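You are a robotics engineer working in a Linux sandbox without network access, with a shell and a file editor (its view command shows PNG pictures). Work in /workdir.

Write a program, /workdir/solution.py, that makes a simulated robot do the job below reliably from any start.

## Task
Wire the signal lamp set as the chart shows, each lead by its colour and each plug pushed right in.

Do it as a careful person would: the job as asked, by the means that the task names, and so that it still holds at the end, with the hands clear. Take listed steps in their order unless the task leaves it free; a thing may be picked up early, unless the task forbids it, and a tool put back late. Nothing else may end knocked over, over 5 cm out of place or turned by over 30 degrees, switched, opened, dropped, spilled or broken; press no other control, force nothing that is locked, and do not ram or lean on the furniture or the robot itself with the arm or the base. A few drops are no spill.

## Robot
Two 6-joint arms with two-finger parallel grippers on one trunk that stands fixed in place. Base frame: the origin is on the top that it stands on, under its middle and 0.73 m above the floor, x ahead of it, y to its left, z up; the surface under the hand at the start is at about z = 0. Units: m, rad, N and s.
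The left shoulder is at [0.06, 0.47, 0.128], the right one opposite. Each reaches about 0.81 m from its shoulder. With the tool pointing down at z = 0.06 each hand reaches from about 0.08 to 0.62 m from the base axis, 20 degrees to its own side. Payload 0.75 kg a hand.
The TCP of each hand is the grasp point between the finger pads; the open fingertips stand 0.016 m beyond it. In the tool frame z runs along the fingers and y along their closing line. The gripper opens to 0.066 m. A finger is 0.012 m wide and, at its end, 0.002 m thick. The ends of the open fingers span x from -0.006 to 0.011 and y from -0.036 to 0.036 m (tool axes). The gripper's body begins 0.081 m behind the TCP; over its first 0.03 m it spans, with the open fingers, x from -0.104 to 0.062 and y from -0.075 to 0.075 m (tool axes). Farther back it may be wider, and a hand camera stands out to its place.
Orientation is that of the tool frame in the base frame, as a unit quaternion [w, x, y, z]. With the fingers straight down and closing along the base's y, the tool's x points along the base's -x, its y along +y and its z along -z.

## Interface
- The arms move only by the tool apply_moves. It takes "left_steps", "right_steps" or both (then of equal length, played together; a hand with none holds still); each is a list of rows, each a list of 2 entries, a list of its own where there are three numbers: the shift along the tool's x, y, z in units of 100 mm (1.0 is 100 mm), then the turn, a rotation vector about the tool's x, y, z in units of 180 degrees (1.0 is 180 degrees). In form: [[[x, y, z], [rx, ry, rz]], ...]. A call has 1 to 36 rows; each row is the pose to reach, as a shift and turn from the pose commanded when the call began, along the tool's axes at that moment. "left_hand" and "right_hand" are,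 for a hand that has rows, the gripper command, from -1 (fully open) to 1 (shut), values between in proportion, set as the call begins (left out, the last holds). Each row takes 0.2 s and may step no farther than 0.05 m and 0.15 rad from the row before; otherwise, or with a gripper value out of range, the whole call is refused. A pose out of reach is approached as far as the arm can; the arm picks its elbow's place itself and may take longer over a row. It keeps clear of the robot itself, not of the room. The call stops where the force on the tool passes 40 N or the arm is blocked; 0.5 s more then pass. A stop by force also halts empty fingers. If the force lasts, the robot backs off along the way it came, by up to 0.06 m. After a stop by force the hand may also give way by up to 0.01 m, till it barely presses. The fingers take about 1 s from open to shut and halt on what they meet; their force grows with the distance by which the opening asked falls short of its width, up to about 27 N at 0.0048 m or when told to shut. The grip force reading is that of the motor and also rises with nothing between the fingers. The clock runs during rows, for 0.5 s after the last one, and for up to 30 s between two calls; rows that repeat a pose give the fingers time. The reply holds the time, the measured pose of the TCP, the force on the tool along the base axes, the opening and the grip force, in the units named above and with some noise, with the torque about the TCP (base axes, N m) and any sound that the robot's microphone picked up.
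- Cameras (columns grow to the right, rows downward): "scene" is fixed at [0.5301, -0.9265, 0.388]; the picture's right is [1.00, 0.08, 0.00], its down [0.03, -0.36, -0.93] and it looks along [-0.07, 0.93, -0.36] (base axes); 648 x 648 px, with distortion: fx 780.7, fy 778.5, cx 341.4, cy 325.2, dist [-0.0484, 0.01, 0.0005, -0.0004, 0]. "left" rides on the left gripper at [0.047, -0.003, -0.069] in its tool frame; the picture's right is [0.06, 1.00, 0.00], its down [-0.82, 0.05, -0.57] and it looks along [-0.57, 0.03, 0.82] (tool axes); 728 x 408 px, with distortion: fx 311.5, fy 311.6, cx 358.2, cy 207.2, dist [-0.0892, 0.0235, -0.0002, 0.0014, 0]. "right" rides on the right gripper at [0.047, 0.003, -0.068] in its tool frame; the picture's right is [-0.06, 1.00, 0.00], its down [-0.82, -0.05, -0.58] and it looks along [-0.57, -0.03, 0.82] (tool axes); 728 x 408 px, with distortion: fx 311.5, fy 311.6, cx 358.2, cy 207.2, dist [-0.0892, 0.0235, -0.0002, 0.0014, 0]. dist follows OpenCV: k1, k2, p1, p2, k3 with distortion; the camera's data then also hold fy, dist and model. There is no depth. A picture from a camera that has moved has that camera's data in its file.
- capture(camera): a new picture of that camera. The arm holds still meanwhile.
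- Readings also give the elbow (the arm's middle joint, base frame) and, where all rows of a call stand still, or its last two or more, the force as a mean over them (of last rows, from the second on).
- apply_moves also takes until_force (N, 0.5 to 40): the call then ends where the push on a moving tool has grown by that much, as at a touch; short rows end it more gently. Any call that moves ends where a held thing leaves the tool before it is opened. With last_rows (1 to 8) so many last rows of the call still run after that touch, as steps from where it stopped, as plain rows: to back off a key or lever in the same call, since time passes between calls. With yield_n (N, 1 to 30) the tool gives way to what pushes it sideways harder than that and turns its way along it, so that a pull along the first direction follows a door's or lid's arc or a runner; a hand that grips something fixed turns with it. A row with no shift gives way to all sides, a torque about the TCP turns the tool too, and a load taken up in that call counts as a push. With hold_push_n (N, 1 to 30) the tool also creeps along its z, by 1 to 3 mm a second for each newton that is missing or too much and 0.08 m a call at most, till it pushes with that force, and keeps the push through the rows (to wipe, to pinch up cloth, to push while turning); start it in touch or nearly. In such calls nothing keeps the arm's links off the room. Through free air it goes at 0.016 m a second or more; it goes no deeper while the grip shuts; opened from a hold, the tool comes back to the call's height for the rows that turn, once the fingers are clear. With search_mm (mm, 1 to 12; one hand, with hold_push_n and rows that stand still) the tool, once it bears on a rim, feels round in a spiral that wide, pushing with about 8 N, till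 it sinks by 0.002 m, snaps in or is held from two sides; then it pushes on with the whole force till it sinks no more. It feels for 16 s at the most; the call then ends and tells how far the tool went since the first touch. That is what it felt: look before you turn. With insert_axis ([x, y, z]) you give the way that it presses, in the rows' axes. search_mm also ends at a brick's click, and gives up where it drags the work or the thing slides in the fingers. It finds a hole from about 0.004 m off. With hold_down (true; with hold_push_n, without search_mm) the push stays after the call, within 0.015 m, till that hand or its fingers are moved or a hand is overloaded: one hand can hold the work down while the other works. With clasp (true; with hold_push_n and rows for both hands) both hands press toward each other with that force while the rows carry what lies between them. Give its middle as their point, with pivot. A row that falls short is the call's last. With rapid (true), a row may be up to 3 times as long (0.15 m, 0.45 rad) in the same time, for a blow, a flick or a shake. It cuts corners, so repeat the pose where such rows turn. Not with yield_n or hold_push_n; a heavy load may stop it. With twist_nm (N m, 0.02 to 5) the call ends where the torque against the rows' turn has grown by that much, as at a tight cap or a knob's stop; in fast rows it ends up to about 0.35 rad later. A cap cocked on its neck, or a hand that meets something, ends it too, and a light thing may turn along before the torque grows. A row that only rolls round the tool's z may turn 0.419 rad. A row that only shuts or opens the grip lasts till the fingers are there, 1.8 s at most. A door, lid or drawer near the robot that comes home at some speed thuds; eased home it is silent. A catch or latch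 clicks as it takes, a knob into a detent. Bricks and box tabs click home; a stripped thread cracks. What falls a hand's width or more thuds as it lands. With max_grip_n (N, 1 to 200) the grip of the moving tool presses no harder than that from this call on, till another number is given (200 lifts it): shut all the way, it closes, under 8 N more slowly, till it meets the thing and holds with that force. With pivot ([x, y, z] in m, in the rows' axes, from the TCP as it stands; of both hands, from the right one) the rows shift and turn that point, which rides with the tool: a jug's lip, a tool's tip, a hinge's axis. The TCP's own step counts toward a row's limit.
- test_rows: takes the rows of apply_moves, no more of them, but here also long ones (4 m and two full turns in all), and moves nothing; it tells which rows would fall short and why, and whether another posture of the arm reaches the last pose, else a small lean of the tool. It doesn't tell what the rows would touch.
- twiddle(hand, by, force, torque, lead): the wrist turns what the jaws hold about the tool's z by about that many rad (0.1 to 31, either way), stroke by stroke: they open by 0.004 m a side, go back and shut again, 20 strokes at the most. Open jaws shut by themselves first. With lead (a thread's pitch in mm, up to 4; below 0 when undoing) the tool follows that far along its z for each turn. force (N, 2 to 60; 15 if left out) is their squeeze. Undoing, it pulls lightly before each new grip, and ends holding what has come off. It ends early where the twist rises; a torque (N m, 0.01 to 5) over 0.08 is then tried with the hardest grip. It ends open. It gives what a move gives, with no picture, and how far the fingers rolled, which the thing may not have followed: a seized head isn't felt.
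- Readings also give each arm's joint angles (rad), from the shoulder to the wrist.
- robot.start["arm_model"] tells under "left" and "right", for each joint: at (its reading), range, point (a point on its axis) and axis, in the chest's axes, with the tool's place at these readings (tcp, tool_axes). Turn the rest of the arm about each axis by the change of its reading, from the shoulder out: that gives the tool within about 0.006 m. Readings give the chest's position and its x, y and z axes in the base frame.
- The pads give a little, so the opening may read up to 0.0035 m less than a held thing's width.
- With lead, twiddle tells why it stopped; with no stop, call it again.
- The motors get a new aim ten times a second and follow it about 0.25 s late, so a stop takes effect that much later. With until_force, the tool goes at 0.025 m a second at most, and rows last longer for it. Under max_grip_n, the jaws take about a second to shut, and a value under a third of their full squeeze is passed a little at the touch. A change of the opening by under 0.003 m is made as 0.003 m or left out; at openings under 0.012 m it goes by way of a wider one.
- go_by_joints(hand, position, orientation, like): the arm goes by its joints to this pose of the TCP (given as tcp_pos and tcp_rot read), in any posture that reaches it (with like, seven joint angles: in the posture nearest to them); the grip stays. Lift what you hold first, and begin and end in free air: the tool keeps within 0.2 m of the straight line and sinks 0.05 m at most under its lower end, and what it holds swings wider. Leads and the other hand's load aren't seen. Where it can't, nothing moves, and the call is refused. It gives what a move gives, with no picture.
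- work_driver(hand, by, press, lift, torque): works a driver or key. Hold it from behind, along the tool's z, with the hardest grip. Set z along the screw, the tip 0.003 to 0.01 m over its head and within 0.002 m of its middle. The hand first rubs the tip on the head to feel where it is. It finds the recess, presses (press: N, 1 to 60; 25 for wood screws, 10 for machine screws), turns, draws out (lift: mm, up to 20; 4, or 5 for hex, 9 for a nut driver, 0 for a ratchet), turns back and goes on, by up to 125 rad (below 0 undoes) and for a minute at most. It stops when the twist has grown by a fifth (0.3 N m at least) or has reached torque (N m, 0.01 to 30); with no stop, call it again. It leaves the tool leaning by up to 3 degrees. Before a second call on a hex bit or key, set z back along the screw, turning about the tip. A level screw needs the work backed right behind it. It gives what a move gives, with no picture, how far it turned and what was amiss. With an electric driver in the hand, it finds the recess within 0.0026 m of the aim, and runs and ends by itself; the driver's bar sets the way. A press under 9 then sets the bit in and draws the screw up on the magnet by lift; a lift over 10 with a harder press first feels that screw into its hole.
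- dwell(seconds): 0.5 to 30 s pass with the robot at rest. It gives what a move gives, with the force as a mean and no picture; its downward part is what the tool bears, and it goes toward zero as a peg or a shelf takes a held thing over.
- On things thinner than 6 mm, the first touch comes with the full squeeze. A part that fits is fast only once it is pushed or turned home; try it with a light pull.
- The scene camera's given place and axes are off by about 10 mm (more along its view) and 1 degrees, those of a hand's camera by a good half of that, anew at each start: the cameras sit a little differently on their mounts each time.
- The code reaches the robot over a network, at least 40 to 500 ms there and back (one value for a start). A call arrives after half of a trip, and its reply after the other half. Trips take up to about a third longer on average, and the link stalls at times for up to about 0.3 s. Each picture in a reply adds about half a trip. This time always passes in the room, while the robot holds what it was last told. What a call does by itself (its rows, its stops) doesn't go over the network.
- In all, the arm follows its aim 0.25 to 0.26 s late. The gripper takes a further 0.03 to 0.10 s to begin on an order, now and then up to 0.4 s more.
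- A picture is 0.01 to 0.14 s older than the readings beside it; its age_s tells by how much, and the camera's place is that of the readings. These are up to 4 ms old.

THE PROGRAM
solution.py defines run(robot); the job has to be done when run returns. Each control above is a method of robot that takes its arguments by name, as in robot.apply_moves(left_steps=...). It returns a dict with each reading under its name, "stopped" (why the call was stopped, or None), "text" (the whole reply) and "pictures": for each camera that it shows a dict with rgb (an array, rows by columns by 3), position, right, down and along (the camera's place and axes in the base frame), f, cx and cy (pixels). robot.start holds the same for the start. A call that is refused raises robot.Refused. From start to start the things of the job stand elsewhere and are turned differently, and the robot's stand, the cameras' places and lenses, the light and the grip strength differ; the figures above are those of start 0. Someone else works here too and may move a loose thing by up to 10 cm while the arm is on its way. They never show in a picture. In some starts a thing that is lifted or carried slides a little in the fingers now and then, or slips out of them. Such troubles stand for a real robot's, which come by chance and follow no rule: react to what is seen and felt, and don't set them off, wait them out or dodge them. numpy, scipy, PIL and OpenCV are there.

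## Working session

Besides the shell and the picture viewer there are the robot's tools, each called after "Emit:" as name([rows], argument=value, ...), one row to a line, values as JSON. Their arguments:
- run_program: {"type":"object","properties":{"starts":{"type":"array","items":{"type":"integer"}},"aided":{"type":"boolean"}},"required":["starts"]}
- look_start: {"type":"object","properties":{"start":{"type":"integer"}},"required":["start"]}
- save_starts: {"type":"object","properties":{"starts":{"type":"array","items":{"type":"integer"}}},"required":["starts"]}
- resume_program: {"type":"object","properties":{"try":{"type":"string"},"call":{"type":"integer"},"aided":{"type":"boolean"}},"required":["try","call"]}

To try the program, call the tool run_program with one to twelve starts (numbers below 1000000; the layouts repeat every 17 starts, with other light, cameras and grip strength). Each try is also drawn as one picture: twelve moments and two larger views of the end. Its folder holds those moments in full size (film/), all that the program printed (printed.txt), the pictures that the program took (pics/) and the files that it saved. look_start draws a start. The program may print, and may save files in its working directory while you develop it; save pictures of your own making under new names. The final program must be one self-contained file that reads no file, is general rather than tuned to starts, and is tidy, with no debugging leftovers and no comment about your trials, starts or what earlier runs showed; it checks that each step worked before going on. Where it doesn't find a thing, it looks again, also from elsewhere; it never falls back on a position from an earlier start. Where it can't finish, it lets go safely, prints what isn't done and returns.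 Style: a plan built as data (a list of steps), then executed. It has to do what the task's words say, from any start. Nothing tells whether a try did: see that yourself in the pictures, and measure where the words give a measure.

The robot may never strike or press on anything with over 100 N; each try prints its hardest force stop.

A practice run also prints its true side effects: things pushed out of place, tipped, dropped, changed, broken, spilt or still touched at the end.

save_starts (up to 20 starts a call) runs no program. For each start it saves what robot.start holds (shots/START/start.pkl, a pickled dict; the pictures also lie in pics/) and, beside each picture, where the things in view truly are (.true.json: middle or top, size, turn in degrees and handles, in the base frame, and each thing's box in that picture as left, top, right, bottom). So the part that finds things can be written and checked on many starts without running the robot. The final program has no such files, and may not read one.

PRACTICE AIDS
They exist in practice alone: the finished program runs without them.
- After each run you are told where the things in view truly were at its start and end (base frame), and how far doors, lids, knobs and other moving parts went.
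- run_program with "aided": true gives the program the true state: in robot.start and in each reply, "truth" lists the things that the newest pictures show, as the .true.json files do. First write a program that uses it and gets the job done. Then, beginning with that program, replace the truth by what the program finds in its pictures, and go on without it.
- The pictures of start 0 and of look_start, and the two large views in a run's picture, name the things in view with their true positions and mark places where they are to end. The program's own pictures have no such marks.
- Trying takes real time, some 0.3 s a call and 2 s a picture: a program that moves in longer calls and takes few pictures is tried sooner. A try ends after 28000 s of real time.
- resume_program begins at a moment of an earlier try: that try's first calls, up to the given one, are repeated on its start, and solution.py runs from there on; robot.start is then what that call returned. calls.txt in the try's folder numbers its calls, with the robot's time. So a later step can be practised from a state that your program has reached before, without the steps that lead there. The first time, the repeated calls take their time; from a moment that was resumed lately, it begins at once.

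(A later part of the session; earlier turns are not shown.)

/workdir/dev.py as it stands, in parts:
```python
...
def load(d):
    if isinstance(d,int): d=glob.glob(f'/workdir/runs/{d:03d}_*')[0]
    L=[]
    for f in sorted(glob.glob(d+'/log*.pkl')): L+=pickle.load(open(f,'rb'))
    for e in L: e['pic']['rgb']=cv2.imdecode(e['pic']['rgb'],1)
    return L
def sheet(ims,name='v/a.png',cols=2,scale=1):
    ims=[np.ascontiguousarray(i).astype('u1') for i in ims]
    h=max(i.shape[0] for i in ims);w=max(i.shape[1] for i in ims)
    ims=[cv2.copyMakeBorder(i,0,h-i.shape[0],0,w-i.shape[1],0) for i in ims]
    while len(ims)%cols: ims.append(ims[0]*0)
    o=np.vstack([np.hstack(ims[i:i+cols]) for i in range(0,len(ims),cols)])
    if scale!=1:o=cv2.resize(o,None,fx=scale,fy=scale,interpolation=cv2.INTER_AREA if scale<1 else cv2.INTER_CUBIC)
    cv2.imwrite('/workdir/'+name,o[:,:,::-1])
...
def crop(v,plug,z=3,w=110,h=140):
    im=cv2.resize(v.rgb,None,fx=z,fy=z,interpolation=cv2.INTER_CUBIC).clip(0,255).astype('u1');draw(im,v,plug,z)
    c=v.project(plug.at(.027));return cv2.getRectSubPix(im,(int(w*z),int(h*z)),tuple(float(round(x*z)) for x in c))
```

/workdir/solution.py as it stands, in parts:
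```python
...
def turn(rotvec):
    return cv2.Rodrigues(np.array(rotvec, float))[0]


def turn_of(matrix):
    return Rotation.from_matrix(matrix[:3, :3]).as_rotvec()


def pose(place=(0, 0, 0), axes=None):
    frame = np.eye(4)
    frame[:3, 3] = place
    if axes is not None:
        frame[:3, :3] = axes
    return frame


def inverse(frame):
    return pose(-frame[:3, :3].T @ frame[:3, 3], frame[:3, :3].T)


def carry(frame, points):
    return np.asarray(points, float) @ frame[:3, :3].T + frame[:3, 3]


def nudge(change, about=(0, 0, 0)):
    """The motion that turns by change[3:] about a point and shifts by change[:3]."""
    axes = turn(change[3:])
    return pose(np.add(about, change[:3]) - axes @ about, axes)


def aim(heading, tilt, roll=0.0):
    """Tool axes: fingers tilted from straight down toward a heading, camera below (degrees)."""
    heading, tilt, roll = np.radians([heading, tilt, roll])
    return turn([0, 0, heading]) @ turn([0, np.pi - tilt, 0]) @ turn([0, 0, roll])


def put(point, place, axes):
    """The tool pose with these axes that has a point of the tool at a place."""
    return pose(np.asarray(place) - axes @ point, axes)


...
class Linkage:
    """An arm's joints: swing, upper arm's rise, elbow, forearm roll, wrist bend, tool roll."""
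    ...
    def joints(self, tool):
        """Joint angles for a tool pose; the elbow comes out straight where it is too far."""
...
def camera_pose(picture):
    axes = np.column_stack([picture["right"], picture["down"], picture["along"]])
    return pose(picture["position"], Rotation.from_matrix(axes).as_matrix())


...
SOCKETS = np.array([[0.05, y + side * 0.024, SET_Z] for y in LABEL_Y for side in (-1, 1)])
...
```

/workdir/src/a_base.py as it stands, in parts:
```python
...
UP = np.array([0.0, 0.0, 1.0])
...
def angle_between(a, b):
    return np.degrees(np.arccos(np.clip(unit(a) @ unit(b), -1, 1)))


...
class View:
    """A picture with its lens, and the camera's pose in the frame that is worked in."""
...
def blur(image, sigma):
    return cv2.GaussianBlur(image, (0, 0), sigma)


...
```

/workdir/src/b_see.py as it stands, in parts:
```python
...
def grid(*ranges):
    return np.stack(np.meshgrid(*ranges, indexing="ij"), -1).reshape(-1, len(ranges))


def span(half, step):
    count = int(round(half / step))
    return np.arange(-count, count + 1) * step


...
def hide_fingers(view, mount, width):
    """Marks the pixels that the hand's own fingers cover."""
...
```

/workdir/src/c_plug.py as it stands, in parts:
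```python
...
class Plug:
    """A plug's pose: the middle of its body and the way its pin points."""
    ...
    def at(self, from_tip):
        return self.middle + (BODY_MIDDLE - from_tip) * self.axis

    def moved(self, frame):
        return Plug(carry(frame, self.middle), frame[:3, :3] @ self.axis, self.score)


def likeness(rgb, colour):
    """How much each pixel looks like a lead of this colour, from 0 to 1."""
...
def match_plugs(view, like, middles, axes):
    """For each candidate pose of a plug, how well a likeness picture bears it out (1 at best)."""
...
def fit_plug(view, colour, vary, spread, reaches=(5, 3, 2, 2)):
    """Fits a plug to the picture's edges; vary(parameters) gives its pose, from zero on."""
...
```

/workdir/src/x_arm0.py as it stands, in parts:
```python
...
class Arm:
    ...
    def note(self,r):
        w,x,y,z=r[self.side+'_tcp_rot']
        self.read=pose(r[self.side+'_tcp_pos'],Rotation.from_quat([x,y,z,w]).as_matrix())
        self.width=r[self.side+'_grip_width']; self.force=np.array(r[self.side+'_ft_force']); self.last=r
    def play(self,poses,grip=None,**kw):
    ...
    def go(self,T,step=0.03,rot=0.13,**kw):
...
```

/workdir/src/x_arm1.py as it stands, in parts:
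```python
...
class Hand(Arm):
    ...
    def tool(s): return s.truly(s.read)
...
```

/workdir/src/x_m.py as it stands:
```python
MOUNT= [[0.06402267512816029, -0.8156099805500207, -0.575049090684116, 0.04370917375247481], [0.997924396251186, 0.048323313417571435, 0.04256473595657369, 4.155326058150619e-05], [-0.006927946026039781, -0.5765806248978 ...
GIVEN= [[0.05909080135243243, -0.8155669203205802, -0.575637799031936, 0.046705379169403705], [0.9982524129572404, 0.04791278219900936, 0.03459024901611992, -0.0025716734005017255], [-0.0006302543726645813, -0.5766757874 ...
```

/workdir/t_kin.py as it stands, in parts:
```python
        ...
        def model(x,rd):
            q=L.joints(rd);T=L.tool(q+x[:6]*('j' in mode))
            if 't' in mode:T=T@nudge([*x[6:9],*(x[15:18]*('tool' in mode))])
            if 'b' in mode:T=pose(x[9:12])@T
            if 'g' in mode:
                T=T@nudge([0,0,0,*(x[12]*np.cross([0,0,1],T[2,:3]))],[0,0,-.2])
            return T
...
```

```bash
cd /workdir; cat > src/x_exp4.py <<'E'
def main(robot):
    a=Hand(robot,'left');L=a.linkage
    def pr(n): print(n,'dq',(np.degrees(L.joints(a.cmd)-L.joints(a.read))).round(2),'dp',((a.cmd-a.read)[:3,3]*1e3).round(1),'F',a.force,a.last['clock'])
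    pr('start')
    T=pose([.47,.12,.16],aim(-50,30))
    a.go(T);pr('go')
    a.note(robot.dwell(seconds=2));pr('dwell')
    for dz in(.05,0):
        a.go(pose([0,0,dz])@T);pr('z%g'%dz)
        a.note(robot.dwell(seconds=.5));pr('dwell')
        a.note(robot.dwell(seconds=3));pr('dwell')
    q=L.joints(T)
    for j in range(6):
        o=[]
        for d in [4,2,1,0,-.5,-1,-2,-4,-2,-1,0,.5,1,2,0]:
            x=q.copy();x[j]+=np.radians(d);a.play([L.tool(x)]);o.append(np.degrees(L.joints(a.read)-q)[j])
        print(j,np.round(o,2))
    for dz in [-20,-10,0,2,4,6,8,10,12,10,8,4,0,-4,-8,-10,-12,-13,-14,-15]:
        a.play([pose([0,0,dz/1e3])@T]);print(dz,((a.read-T)[:3,3]*1e3).round(1),end=' ')
E
cat src/[a-c]_*.py src/x_arm0.py src/x_arm1.py src/x_exp4.py > solution.py
```

```text
(no output)
```

Emit:
run_program(starts=[7], aided=true)

```text
start 7: the program ran to its end; ended at 118 s after 118 calls; force stops 0; side effects: none; picture: runs/006_start7/film.png
truly, at the start (base frame, m): red lead middle [0.477, -0.214, 0.012]; red plug middle [0.595, -0.222, 0.015], turned 100.0 degrees; red plug middle [0.585, -0.167, 0.015], turned 100.0 degrees; yellow lead middle [0.388, 0.42, 0.012]; yellow plug middle [0.506, 0.412, 0.015], turned 100.0 degrees; yellow plug middle [0.497, 0.467, 0.015], turned 100.0 degrees; blue lead middle [0.52, -0.318, 0.012]; blue plug middle [0.638, -0.326, 0.015], turned 100.0 degrees; blue plug middle [0.628, -0.271, 0.015], turned 100.0 degrees; black lead middle [0.382, 0.307, 0.012]; black plug middle [0.5, 0.299, 0.015], turned 100.0 degrees; black plug middle [0.491, 0.354, 0.015], turned 100.0 degrees; wiring chart middle [0.164, 0.09, 0.133], turned 102.0 degrees; signal lamp set middle [0.423, 0.046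, 0.049], turned 100.0 degrees; signal project board middle [0.507, 0.06, 0.005], turned 100.0 degrees
truly, at the end (base frame, m): red lead middle [0.477, -0.214, 0.012]; red plug middle [0.595, -0.222, 0.015], turned 100.0 degrees; red plug middle [0.585, -0.167, 0.015], turned 100.0 degrees; yellow lead middle [0.388, 0.42, 0.012]; yellow plug middle [0.506, 0.412, 0.015], turned 100.0 degrees; yellow plug middle [0.497, 0.467, 0.015], turned 100.0 degrees; blue lead middle [0.52, -0.318, 0.012]; blue plug middle [0.638, -0.326, 0.015], turned 100.0 degrees; blue plug middle [0.628, -0.271, 0.015], turned 100.0 degrees; black lead middle [0.382, 0.307, 0.012]; black plug middle [0.5, 0.299, 0.015], turned 100.0 degrees; black plug middle [0.491, 0.354, 0.015], turned 100.0 degrees; signal lamp set middle [0.423, 0.046, 0.049], turned 100.0 degrees; signal project board middle [0.507, 0.06, 0.005], turned 100.0 degrees; wiring chart middle [0.164, 0.09, 0.133], turned 102.0 degrees
start dq [0. 0. 0. 0. 0. 0.] dp [0. 0. 0.] F [-0.5  1.  -0.3] 0.0
go dq [ 0.37 -0.78  0.06  0.04 -0.41  0.7 ] dp [ 3.6  1.9 -7. ] F [ 0.8 -0.2  2.2] 2.5
dwell dq [ 0.42 -0.69  0.15 -0.13 -0.43  0.82] dp [ 3.3  2.1 -6.7] F [ 0.5 -1.   2.6] 5.2
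z0.05 dq [ 0.36  0.6  -1.12  0.07  0.26  0.17] dp [ 4.   1.3 12.9] F [ 0.2  0.1 -3.4] 6.3
dwell dq [ 0.34  0.57 -1.09  0.1   0.18  0.03] dp [ 4.1  1.1 12.5] F [-0.3  0.3 -2.9] 7.5
dwell dq [ 0.34  0.57 -1.09  0.1   0.18  0.03] dp [ 4.1  1.1 12.5] F [-0.6  0.7 -3. ] 11.1
z0 dq [ 0.33 -0.22  0.82 -0.04 -0.64  0.56] dp [ 1.1  3.2 -6.6] F [ 0.6 -1.7  2.3] 12.2
dwell dq [ 0.35 -0.25  0.66 -0.07 -0.4   0.57] dp [ 1.1  3.3 -6.2] F [ 0.3 -1.2  2. ] 13.4
dwell dq [ 0.35 -0.25  0.66 -0.07 -0.4   0.57] dp [ 1.1  3.3 -6.2] F [-0.9 -0.7  2.1] 17.1
0 [ 3.93  2.2   1.14  0.32 -0.08 -0.63 -1.75 -3.88 -2.22 -1.11 -0.14  0.12  0.66  1.91  0.28]
1 [ 3.2   2.84  1.59  0.7   0.25 -0.43 -1.52 -3.33 -3.06 -2.08 -0.71 -0.27  0.38  1.32  0.25]
2 [ 3.49  2.57  1.65  0.33 -0.26 -0.74 -1.63 -3.33 -2.53 -1.32 -0.79 -0.18  0.4   1.38  0.18]
3 [ 3.34  2.23  0.8   0.03 -0.75 -1.42 -1.87 -3.87 -2.3  -1.51 -0.81 -0.05  0.09  1.49  0.05]
4 [ 3.78  2.85  1.6   0.43 -0.42 -0.43 -1.35 -3.36 -2.35 -1.    0.01  0.6   1.41  1.91  0.77]
5 [ 3.8   3.    1.68  1.06 -0.1  -0.31 -1.1  -3.21 -2.18 -0.93 -0.43  0.39  0.54  1.28  0.27]
-20 [  2.6   0.6 -13.7] -10 [ -0.4   2.1 -14.2] 0 [ 0.   1.5 -8.2] 2 [-0.2  1.7 -7.7] 4 [-0.2  1.9 -6.4] 6 [ 0.   1.6 -4.8] 8 [-0.3  1.9 -4.8] 10 [-0.7  2.3 -2.8] 12 [-1.2  2.6 -0.8] 10 [-1.1  2.5 -0.5] 8 [-0.3  1.9  0.2] 4 [1.6 0.8 1.2] 0 [2.7 0.2 0.9] -4 [ 2.2  0.7 -2.6] -8 [ 1.9  0.7 -5.3] -10 [ 1.7  0.7 -6.7] -12 [ 1.8  0.6 -7.1] -13 [ 1.9  0.9 -7.9] -14 [ 2.1  0.4 -8.2] -15 [ 2.   0.4 -9. ]
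```

```bash
cd /workdir; d=$(ls -d runs/* | tail -1); head -4 $d/printed.txt
```

```text
start dq [0. 0. 0. 0. 0. 0.] dp [0. 0. 0.] F [-0.5  1.  -0.3] 0.0
go dq [ 0.37 -0.78  0.06  0.04 -0.41  0.7 ] dp [ 3.6  1.9 -7. ] F [ 0.8 -0.2  2.2] 2.5
dwell dq [ 0.42 -0.69  0.15 -0.13 -0.43  0.82] dp [ 3.3  2.1 -6.7] F [ 0.5 -1.   2.6] 5.2
z0.05 dq [ 0.36  0.6  -1.12  0.07  0.26  0.17] dp [ 4.   1.3 12.9] F [ 0.2  0.1 -3.4] 6.3
```

```bash
cd /workdir
cat >> src/c_plug.py <<'E'

def held_plug(x, z, angle, y=0.0, skew=0.0):
    """A plug between the fingers (tool axes), its pin turned by an angle from the tool's z to its x."""
    return Plug([x, y, z], [np.sin(angle), skew, np.cos(angle)])

E
cat > t_held.py <<'E'
from dev import *
ims=[]
for r in(4,5):
  for e in load(r):
    if e['tag'] not in('shut','lift','rolled','plant','swung','up'):continue
    v=View(e['pic'],e['mount']);hide_fingers(v,e['mount'],e['width']+.003)
    like=likeness(blur(v.rgb,.8),'yellow')
    G=grid(span(.012,.001),span(.004,.002),np.radians(np.arange(20,80,5)))
    ax=np.c_[np.sin(G[:,2]),0*G[:,2],np.cos(G[:,2])];nn=np.c_[np.cos(G[:,2]),0*G[:,2],-np.sin(G[:,2])]
    mid=[.0034,0,.011]+ax*G[:,:1]+nn*G[:,1:2]
    sc=match_plugs(v,like,mid,ax);k=sc.argmax()
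    p=fit_plug(v,'yellow',lambda c:held_plug(mid[k,0]+c[0],mid[k,2]+c[1],G[k,2]+c[2],c[3],c[4]),[.005,.005,.3,.001,.05])
    t=[x for x in e['truth'] if x['name']=='yellow plug'][0]
    w=p.moved(e['tool'])
    print(e['tag'],round(sc[k],2),round(p.score,2),(p.middle*1e3).round(1),round(np.degrees(np.arcsin(p.axis[0])),1),'tip',(p.at(0)*1e3).round(1),'err',((w.at(.0285)-t['centre'])*1e3).round(1),'tilt',round(angle_between(w.axis,-UP),1),t['tilt'])
    ims.append(crop(v,p,2,80,240))
sheet(ims,cols=11)
E
python3 t_held.py
```

```text
shut 0.96 1.0 [ 1.1  0.  13.4] 53.1 tip [25.4  0.2 31.8] err [-0.8  1.2  1.6] tilt 86.6 90
lift 0.96 0.7 [-1.   0.1 14.7] 65.1 tip [26.7  0.2 27.6] err [-2.7  1.4 -1. ] tilt 96.1 87
rolled 0.76 0.69 [-0.3  0.1 13.4] 67.1 tip [27.8  0.6 25.3] err [1.7 0.9 5.7] tilt 10.7 1
plant 0.75 0.65 [-0.4  0.1 13.5] 67.4 tip [27.7  0.5 25.1] err [ 2.2 -0.1  5.7] tilt 9.6 1
swung 0.76 1.0 [ 0.6  0.1 13.4] 53.1 tip [25.   0.  31.7] err [2.1 0.1 4.3] tilt 1.2 1
up 0.75 0.44 [ 4.8  0.1 15.4] 51.0 tip [28.5  0.2 34.5] err [3.  1.1 2.4] tilt 1.9 2
plant 0.83 0.69 [-1.   0.1 14.5] 66.5 tip [26.9  0.1 26.7] err [ 1.6 -2.5  5.4] tilt 9.2 1
swung 0.75 0.88 [-0.   0.1 14.1] 50.4 tip [23.5  0.4 33.6] err [ 0.7 -1.9  4.3] tilt 3.8 1
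swung 0.78 0.85 [-0.2  0.  14.5] 51.5 tip [23.6  0.4 33.5] err [ 1.3 -1.9  3.9] tilt 15.4 11
swung 0.84 0.85 [-0.3  0.1 14.5] 53.7 tip [24.3  0.5 32.5] err [ 1.1 -1.8  3.1] tilt 27.4 21
up 0.88 0.96 [-0.2  0.1 14.5] 52.0 tip [23.8  0.4 33.2] err [ 1.2 -1.3  2.5] tilt 27.1 22
```

View /workdir/v/a.png

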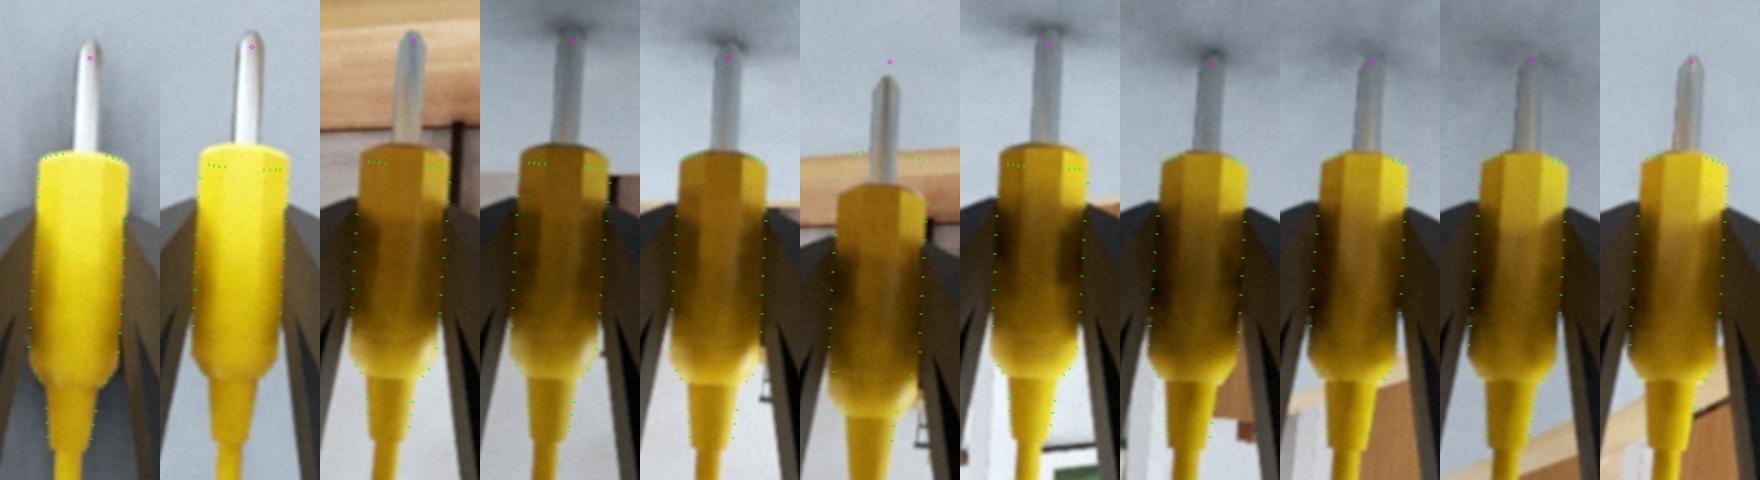

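```bash
cd /workdir; cat > src/d_hand.py <<'E'

# ---------------------------------------------------------------- the hands

OPEN = 0.066
PAD = np.array([0.0034, 0.0, 0.011])                        # middle of the fingertips' pads
FRICTION = np.radians([0.27, 0.7, 0.55, 0.3, 0.5, 0.5])     # how far each joint trails its command


class Hand:
    """One arm. Poses given to it are true ones; it allows for joint offsets and friction."""

    def __init__(self, robot, side):
        self.robot, self.side, self.sign = robot, side, 1 if side == "left" else -1
        self.model = robot.start["arm_model"][side]
        self.linkage = Linkage(self.model, np.array(robot.start["chest position"]))
        self.offsets = np.zeros(6)
        self.note(robot.start)
        self.command = self.read
        self.given = self.mount = inverse(self.read) @ camera_pose(self.capture())

    def capture(self):
        return self.robot.capture(camera=self.side)["pictures"][self.side]

    def note(self, reply):
        axes = np.eye(3)
        for axis, angle, at in zip(self.model["axis"], reply[f"{self.side}_joint angles"], self.model["at"]):
            axes = axes @ turn(np.multiply(axis, angle - at))
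        axes = Rotation.from_matrix(axes @ np.transpose(self.model["tool_axes"])).as_matrix()
        self.read = pose(reply[f"{self.side}_tcp_pos"], axes)
        self.width = reply[f"{self.side}_grip_width"]
        self.force = np.array(reply[f"{self.side}_ft_force"])

    def shifted(self, tool, offsets):
        q = self.linkage.joints(tool)
        return self.linkage.tool(q + offsets) @ inverse(self.linkage.tool(q)) @ tool

    @property
    def tool(self):
        return self.shifted(self.read, self.offsets)

    def look(self):
        view = View(self.capture(), self.tool @ self.mount)
        hide_fingers(view, self.mount, self.width)
        return view

    def play(self, commands, width=None, **options):
        """Sends commanded poses as rows. Tells whether all of them ran."""
        if width is not None:
            options[f"{self.side}_hand"] = float(1 - 2 * width / OPEN)
        for i in range(0, len(commands), 36):
            part = commands[i:i + 36]
            steps = [inverse(self.command) @ command for command in part]
            rows = [[(step[:3, 3] * 10).tolist(), (turn_of(step) / np.pi).tolist()] for step in steps]
            self.reply = self.robot.apply_moves(**{f"{self.side}_steps": rows}, **options)
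            self.note(self.reply)
            if self.reply["stopped"] or "out of reach" in self.reply["text"]:
                self.command = self.read
                return False
            self.command = part[-1]
        return True

    def line(self, first, last, step):
        """Poses along a straight way; where it turns far, the wrist turns as its joints allow."""
        q0, q1 = self.linkage.joints(first), self.linkage.joints(last)
        whole = turn_of(inverse(first) @ last)
        direct = np.abs(q1 - q0).max() < 0.8
        for count in range(1, 200):
            way = [pose(first[:3, 3] + t * (last[:3, 3] - first[:3, 3]),
                        first[:3, :3] @ turn(t * whole) if direct
                        else self.linkage.tool(q0 + t * (q1 - q0))[:3, :3])
                   for t in np.linspace(0, 1, count + 1)]
            if (np.linalg.norm(last[:3, 3] - first[:3, 3]) <= count * step
                    and min(np.sum(a[:3, :3] * b[:3, :3]) for a, b in zip(way, way[1:])) > 1 + 2 * np.cos(0.09)):
                return way[1:]

    def follow(self, way, **options):
        """Goes through poses as they are read, each joint's command leading it by its friction."""
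        now = self.linkage.joints(self.read)
        lead = np.clip(self.linkage.joints(self.command) - now, -3 * FRICTION, 3 * FRICTION)
        if len(way) > 1:
            lead = np.clip(lead, -FRICTION, FRICTION)
        commands = [self.command]
        for tool in way:
            q = self.linkage.joints(tool)
            lead = np.clip(lead + 8 * (q - now), np.minimum(lead, -FRICTION), np.maximum(lead, FRICTION))
            step = inverse(commands[-1]) @ self.shifted(tool, lead)
            change, before = np.r_[step[:3, 3], turn_of(step)], commands[-1]
            count = int(max(np.linalg.norm(change[:3]) / 0.048, np.linalg.norm(change[3:]) / 0.145)) + 1
            commands += [before @ nudge(change * (k + 1) / count) for k in range(count)]
            now = q
        return self.play(commands[1:], **options)

    def move(self, tool, step=0.025, **options):
        return self.follow(self.line(self.read, self.shifted(tool, -self.offsets), step), **options)

    def shift(self, by, **options):
        return self.move(pose(by) @ self.tool, **options)

    def settle(self, tool, within=0.0008, tries=4):
        for _ in range(tries):
            if np.linalg.norm(carry(tool, PAD) - carry(self.tool, PAD)) < within:
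                break
            self.move(tool)

    def grip(self, width, **options):
        return self.play([self.command], width, **options)

E
cat > src/x_log.py <<'E'

import pickle, inspect, time
np.set_printoptions(precision=4,suppress=True,linewidth=200)
LOG=[]
_cap=Hand.capture; _play=Hand.play
def logpic(robot,cam,**k):
    r=robot.capture(camera=cam); p=r['pictures'][cam]
    d=dict(p); d['rgb']=cv2.imencode('.png',p['rgb'])[1]
    LOG.append(dict(cam=cam,pic=d,truth=r.get('truth'),**k)); return p
def cap(s):
    tag='/'.join(f.function for f in inspect.stack()[1:4])
    return logpic(s.robot,s.side,tag=tag,read=s.read,tool=s.tool,width=s.width,force=s.force,mount=getattr(s,'mount',None),given=getattr(s,'given',None))
def play(s,*a,**k):
    ok=_play(s,*a,**k)
    ex=[l for l in s.reply['text'].split('\n') if not l.startswith(('left_','right_','chest','clock','left joints','right joints'))]
    if ex: print('TEXT',ex)
    return ok
Hand.capture=cap; Hand.play=play
def tr(col): return [(x['centre'],x['yaw'],x['tilt']) for x in LOG[-1]['truth'] if x['name']==col+' plug']
def st(a,n): print(n,'tool',a.tool[:3,3],'lead',np.degrees(a.linkage.joints(a.command)-a.linkage.joints(a.read)).round(1),'F',a.force,'w',a.width,a.reply[a.side+'_gripper_force'],a.reply['clock'],'tilt',round(angle_between(a.tool[:3,2],-UP),1))
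def run(robot):
    try: main(robot)
    finally: pickle.dump(LOG,open('log.pkl','wb'))
E
cat > src/x_exp5.py <<'E'
def restore(robot):
    F=pose([.401,-.018,0],turn([0,0,np.radians(-6)]))
    a=Hand(robot,'left');a.offsets=np.radians([0.5,0.3645,-0.0584,-0.9947,0.5221,-1.1639]);a.mount=np.array(MOUNT)
    return F,-6,a
def main(robot):
    F,yaw,a=restore(robot)
    spot=carry(F,[.18,.18,0])
    R=aim(-65,57);a.move(put(PAD,spot+[0,0,.10],R));st(a,'hover')
    a.move(put(PAD,spot+[0,0,.055],R));st(a,'hover');print(carry(a.tool,PAD)-spot)
    a.shift([0,0,-.03],until_force=4);st(a,'plant');a.look();print(tr('yellow'))
    T=a.tool;piv=carry(T,[0,0,.012]);y=T[:3,1]
    a.move(pose([0,0,-.003])@T,max_grip_n=10,width=0);st(a,'soft')
    for j in range(1,4):
        a.move(nudge([0,0,-.003,*(y*np.radians(10)*j)],piv)@T);st(a,'swung');a.look();print(tr('yellow'))
    a.grip(0,max_grip_n=200)
    a.shift([0,0,.07]);st(a,'up');a.look();print(tr('yellow'))
    sk=carry(F,SOCKETS[7]);R=aim(-40,27)
    a.move(put(PAD,sk+[0,0,.07],R));a.look();print(tr('yellow'),sk)
    T=put(PAD,sk+[0,0,.045],R);a.move(T);print((a.tool-T)[:3,3]*1e3)
    for i in range(3):a.move(T);print((a.tool-T)[:3,3]*1e3)
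    a.look();print(tr('yellow'),sk)
E
cat src/[a-d]_*.py src/x_log.py src/x_m.py src/x_exp5.py > solution.py
```

```text
(no output)
```

Emit:
resume_program(try="004_start1", call=35, aided=true)

```text
start 1: the program ran to its end; ended at 94 s after 22 calls; force stops 0; side effects: sg yellow lead a is still touched; picture: runs/007_start1/film.png
truly, at the start (base frame, m): red lead middle [0.382, -0.283, 0.012]; red plug middle [0.493, -0.322, 0.015], turned 84.0 degrees; red plug middle [0.499, -0.267, 0.015], turned 84.0 degrees; yellow lead middle [0.468, 0.352, 0.012]; yellow plug middle [0.579, 0.312, 0.015], turned 84.0 degrees; yellow plug middle [0.585, 0.368, 0.015], turned 84.0 degrees; blue lead middle [0.395, -0.395, 0.012]; blue plug middle [0.507, -0.434, 0.015], turned 84.0 degrees; blue plug middle [0.512, -0.379, 0.015], turned 84.0 degrees; black lead middle [0.432, 0.245, 0.012]; black plug middle [0.543, 0.205, 0.015], turned 84.0 degrees; black plug middle [0.549, 0.261, 0.015], turned 84.0 degrees; signal lamp set middle [0.401, -0.018, 0.049], turned 84.0 degrees; wiring chart middle [0.158, -0.084, 0.133], turned 86.0 degrees; signal project board middle [0.485, -0.027, 0.005], turned 84.0 degrees
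truly, at the end (base frame, m): red lead middle [0.382, -0.283, 0.012]; red plug middle [0.493, -0.322, 0.015], turned 84.0 degrees; red plug middle [0.499, -0.267, 0.015], turned 84.0 degrees; yellow lead middle [0.52, 0.196, 0.044]; yellow plug middle [0.469, 0.149, 0.076], turned -130.0 degrees; yellow plug middle [0.577, 0.369, 0.015], turned -21.0 degrees; blue lead middle [0.395, -0.395, 0.012]; blue plug middle [0.507, -0.434, 0.015], turned 84.0 degrees; blue plug middle [0.512, -0.379, 0.015], turned 84.0 degrees; black lead middle [0.432, 0.245, 0.012]; black plug middle [0.543, 0.205, 0.015], turned 84.0 degrees; black plug middle [0.549, 0.261, 0.015], turned 84.0 degrees; signal lamp set middle [0.401, -0.018, 0.049], turned 84.0 degrees; signal project board middle [0.485, -0.027, 0.005], turned 84.0 degrees; wiring chart middle [0.158, -0.084, 0.133], turned 86.0 degrees
hover tool [0.5995 0.1494 0.1196] lead [-0.3 -1.3  0.3 -1.3 -0.3  0.1] F [-6.6  2.9 -0.5] w 0.0109 31.0 68.2 tilt 57.4
hover tool [0.6003 0.1489 0.0745] lead [-0.3 -1.4  1.3 -0.9 -0.   0.4] F [2.3 0.6 2.1] w 0.0109 31.1 69.8 tilt 57.6
[0.0049 0.     0.0658]
plant tool [0.6042 0.1482 0.0539] lead [-0.2 -1.3  1.3 -1.4 -0.1  1.1] F [-0.4  0.7  2.2] w 0.0109 30.9 71.7 tilt 57.9
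[([0.608, 0.14, 0.038], -156.0, 3), ([0.589, 0.369, 0.015], 163.0, 89)]
soft tool [0.6051 0.1481 0.0523] lead [-0.2 -1.4  1.4 -0.6 -0.4  0.6] F [ 0.5 -0.2  3.6] w 0.0114 10.5 74.4 tilt 58.1
swung tool [0.6059 0.1451 0.0559] lead [-0.2 -0.6  0.2 -0.   0.1 -0.2] F [-3.9  1.7 -1. ] w 0.0114 10.6 75.8 tilt 48.1
[([0.609, 0.139, 0.039], -156.0, 10), ([0.589, 0.369, 0.015], 163.0, 89)]
swung tool [0.6065 0.1441 0.064 ] lead [-0.2 -1.2  0.3 -0.2 -0.3 -0.5] F [-7.   4.6 -0.4] w 0.0114 11.1 77.9 tilt 38.3
[([0.609, 0.14, 0.046], -156.0, 19), ([0.589, 0.369, 0.015], 163.0, 89)]
swung tool [0.6082 0.1439 0.0651] lead [-0.2 -1.1  0.6 -0.6 -0.4 -0.3] F [-8.9  4.7 -0.6] w 0.0114 10.4 80.4 tilt 28.1
[([0.61, 0.142, 0.047], -156.0, 29), ([0.589, 0.369, 0.015], 162.0, 90)]
up tool [0.6107 0.1458 0.14  ] lead [-0.2 -0.4  0.9 -0.4 -0.4 -0.3] F [-7.7  3.9 -2.7] w 0.0109 30.9 84.2 tilt 27.6
[([0.613, 0.143, 0.124], -156.0, 30), ([0.59, 0.368, 0.015], 168.0, 90)]
[([0.471, 0.146, 0.111], -131.0, 29), ([0.579, 0.369, 0.015], -18.0, 90)] [0.4686 0.1468 0.039 ]
[ 3.1887 -0.1893  8.9641]
[0.6839 1.5071 0.0111]
[ 1.5087  1.5197 -1.1882]
[ 0.4861  2.3991 -1.8898]
[([0.469, 0.149, 0.076], -130.0, 30), ([0.577, 0.369, 0.015], -21.0, 90)] [0.4686 0.1468 0.039 ]
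```

```bash
cd /workdir; d=$(ls -d runs/* | tail -1); cut -c1-200 $d/printed.txt | head -7; tail -2 $d/calls.txt
```

```text
hover tool [0.5995 0.1494 0.1196] lead [-0.3 -1.3  0.3 -1.3 -0.3  0.1] F [-6.6  2.9 -0.5] w 0.0109 31.0 68.2 tilt 57.4
hover tool [0.6003 0.1489 0.0745] lead [-0.3 -1.4  1.3 -0.9 -0.   0.4] F [2.3 0.6 2.1] w 0.0109 31.1 69.8 tilt 57.6
[0.0049 0.     0.0658]
plant tool [0.6042 0.1482 0.0539] lead [-0.2 -1.3  1.3 -1.4 -0.1  1.1] F [-0.4  0.7  2.2] w 0.0109 30.9 71.7 tilt 57.9
[([0.608, 0.14, 0.038], -156.0, 3), ([0.589, 0.369, 0.015], 163.0, 89)]
soft tool [0.6051 0.1481 0.0523] lead [-0.2 -1.4  1.4 -0.6 -0.4  0.6] F [ 0.5 -0.2  3.6] w 0.0114 10.5 74.4 tilt 58.1
swung tool [0.6059 0.1451 0.0559] lead [-0.2 -0.6  0.2 -0.   0.1 -0.2] F [-3.9  1.7 -1. ] w 0.0114 10.6 75.8 tilt 48.1
56 93.1 s apply_moves
57 93.6 s capture
```

```bash
cd /workdir; ls; ls src runs; wc -l src/*.py
```

```text
ba.py
dev.py
face.pkl
fing.py
pics
runs
shots
solution.py
src
start0
t_face.py
t_held.py
t_kin.py
t_plug.py
tab.py
v
runs:
002_start0
003_start1
003_start16
003_start3
003_start7
004_start1
005_start1
006_start7
007_start1

src:
a_base.py
b_see.py
c_plug.py
d_hand.py
x_arm0.py
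x_arm1.py
x_exp1.py
x_exp2.py
x_exp3.py
x_exp4.py
x_exp5.py
x_log.py
x_m.py
  217 src/a_base.py
  163 src/b_see.py
  142 src/c_plug.py
  107 src/d_hand.py
   46 src/x_arm0.py
   36 src/x_arm1.py
   18 src/x_exp1.py
   33 src/x_exp2.py
   18 src/x_exp3.py
   19 src/x_exp4.py
   21 src/x_exp5.py
   23 src/x_log.py
    2 src/x_m.py
  845 total
```

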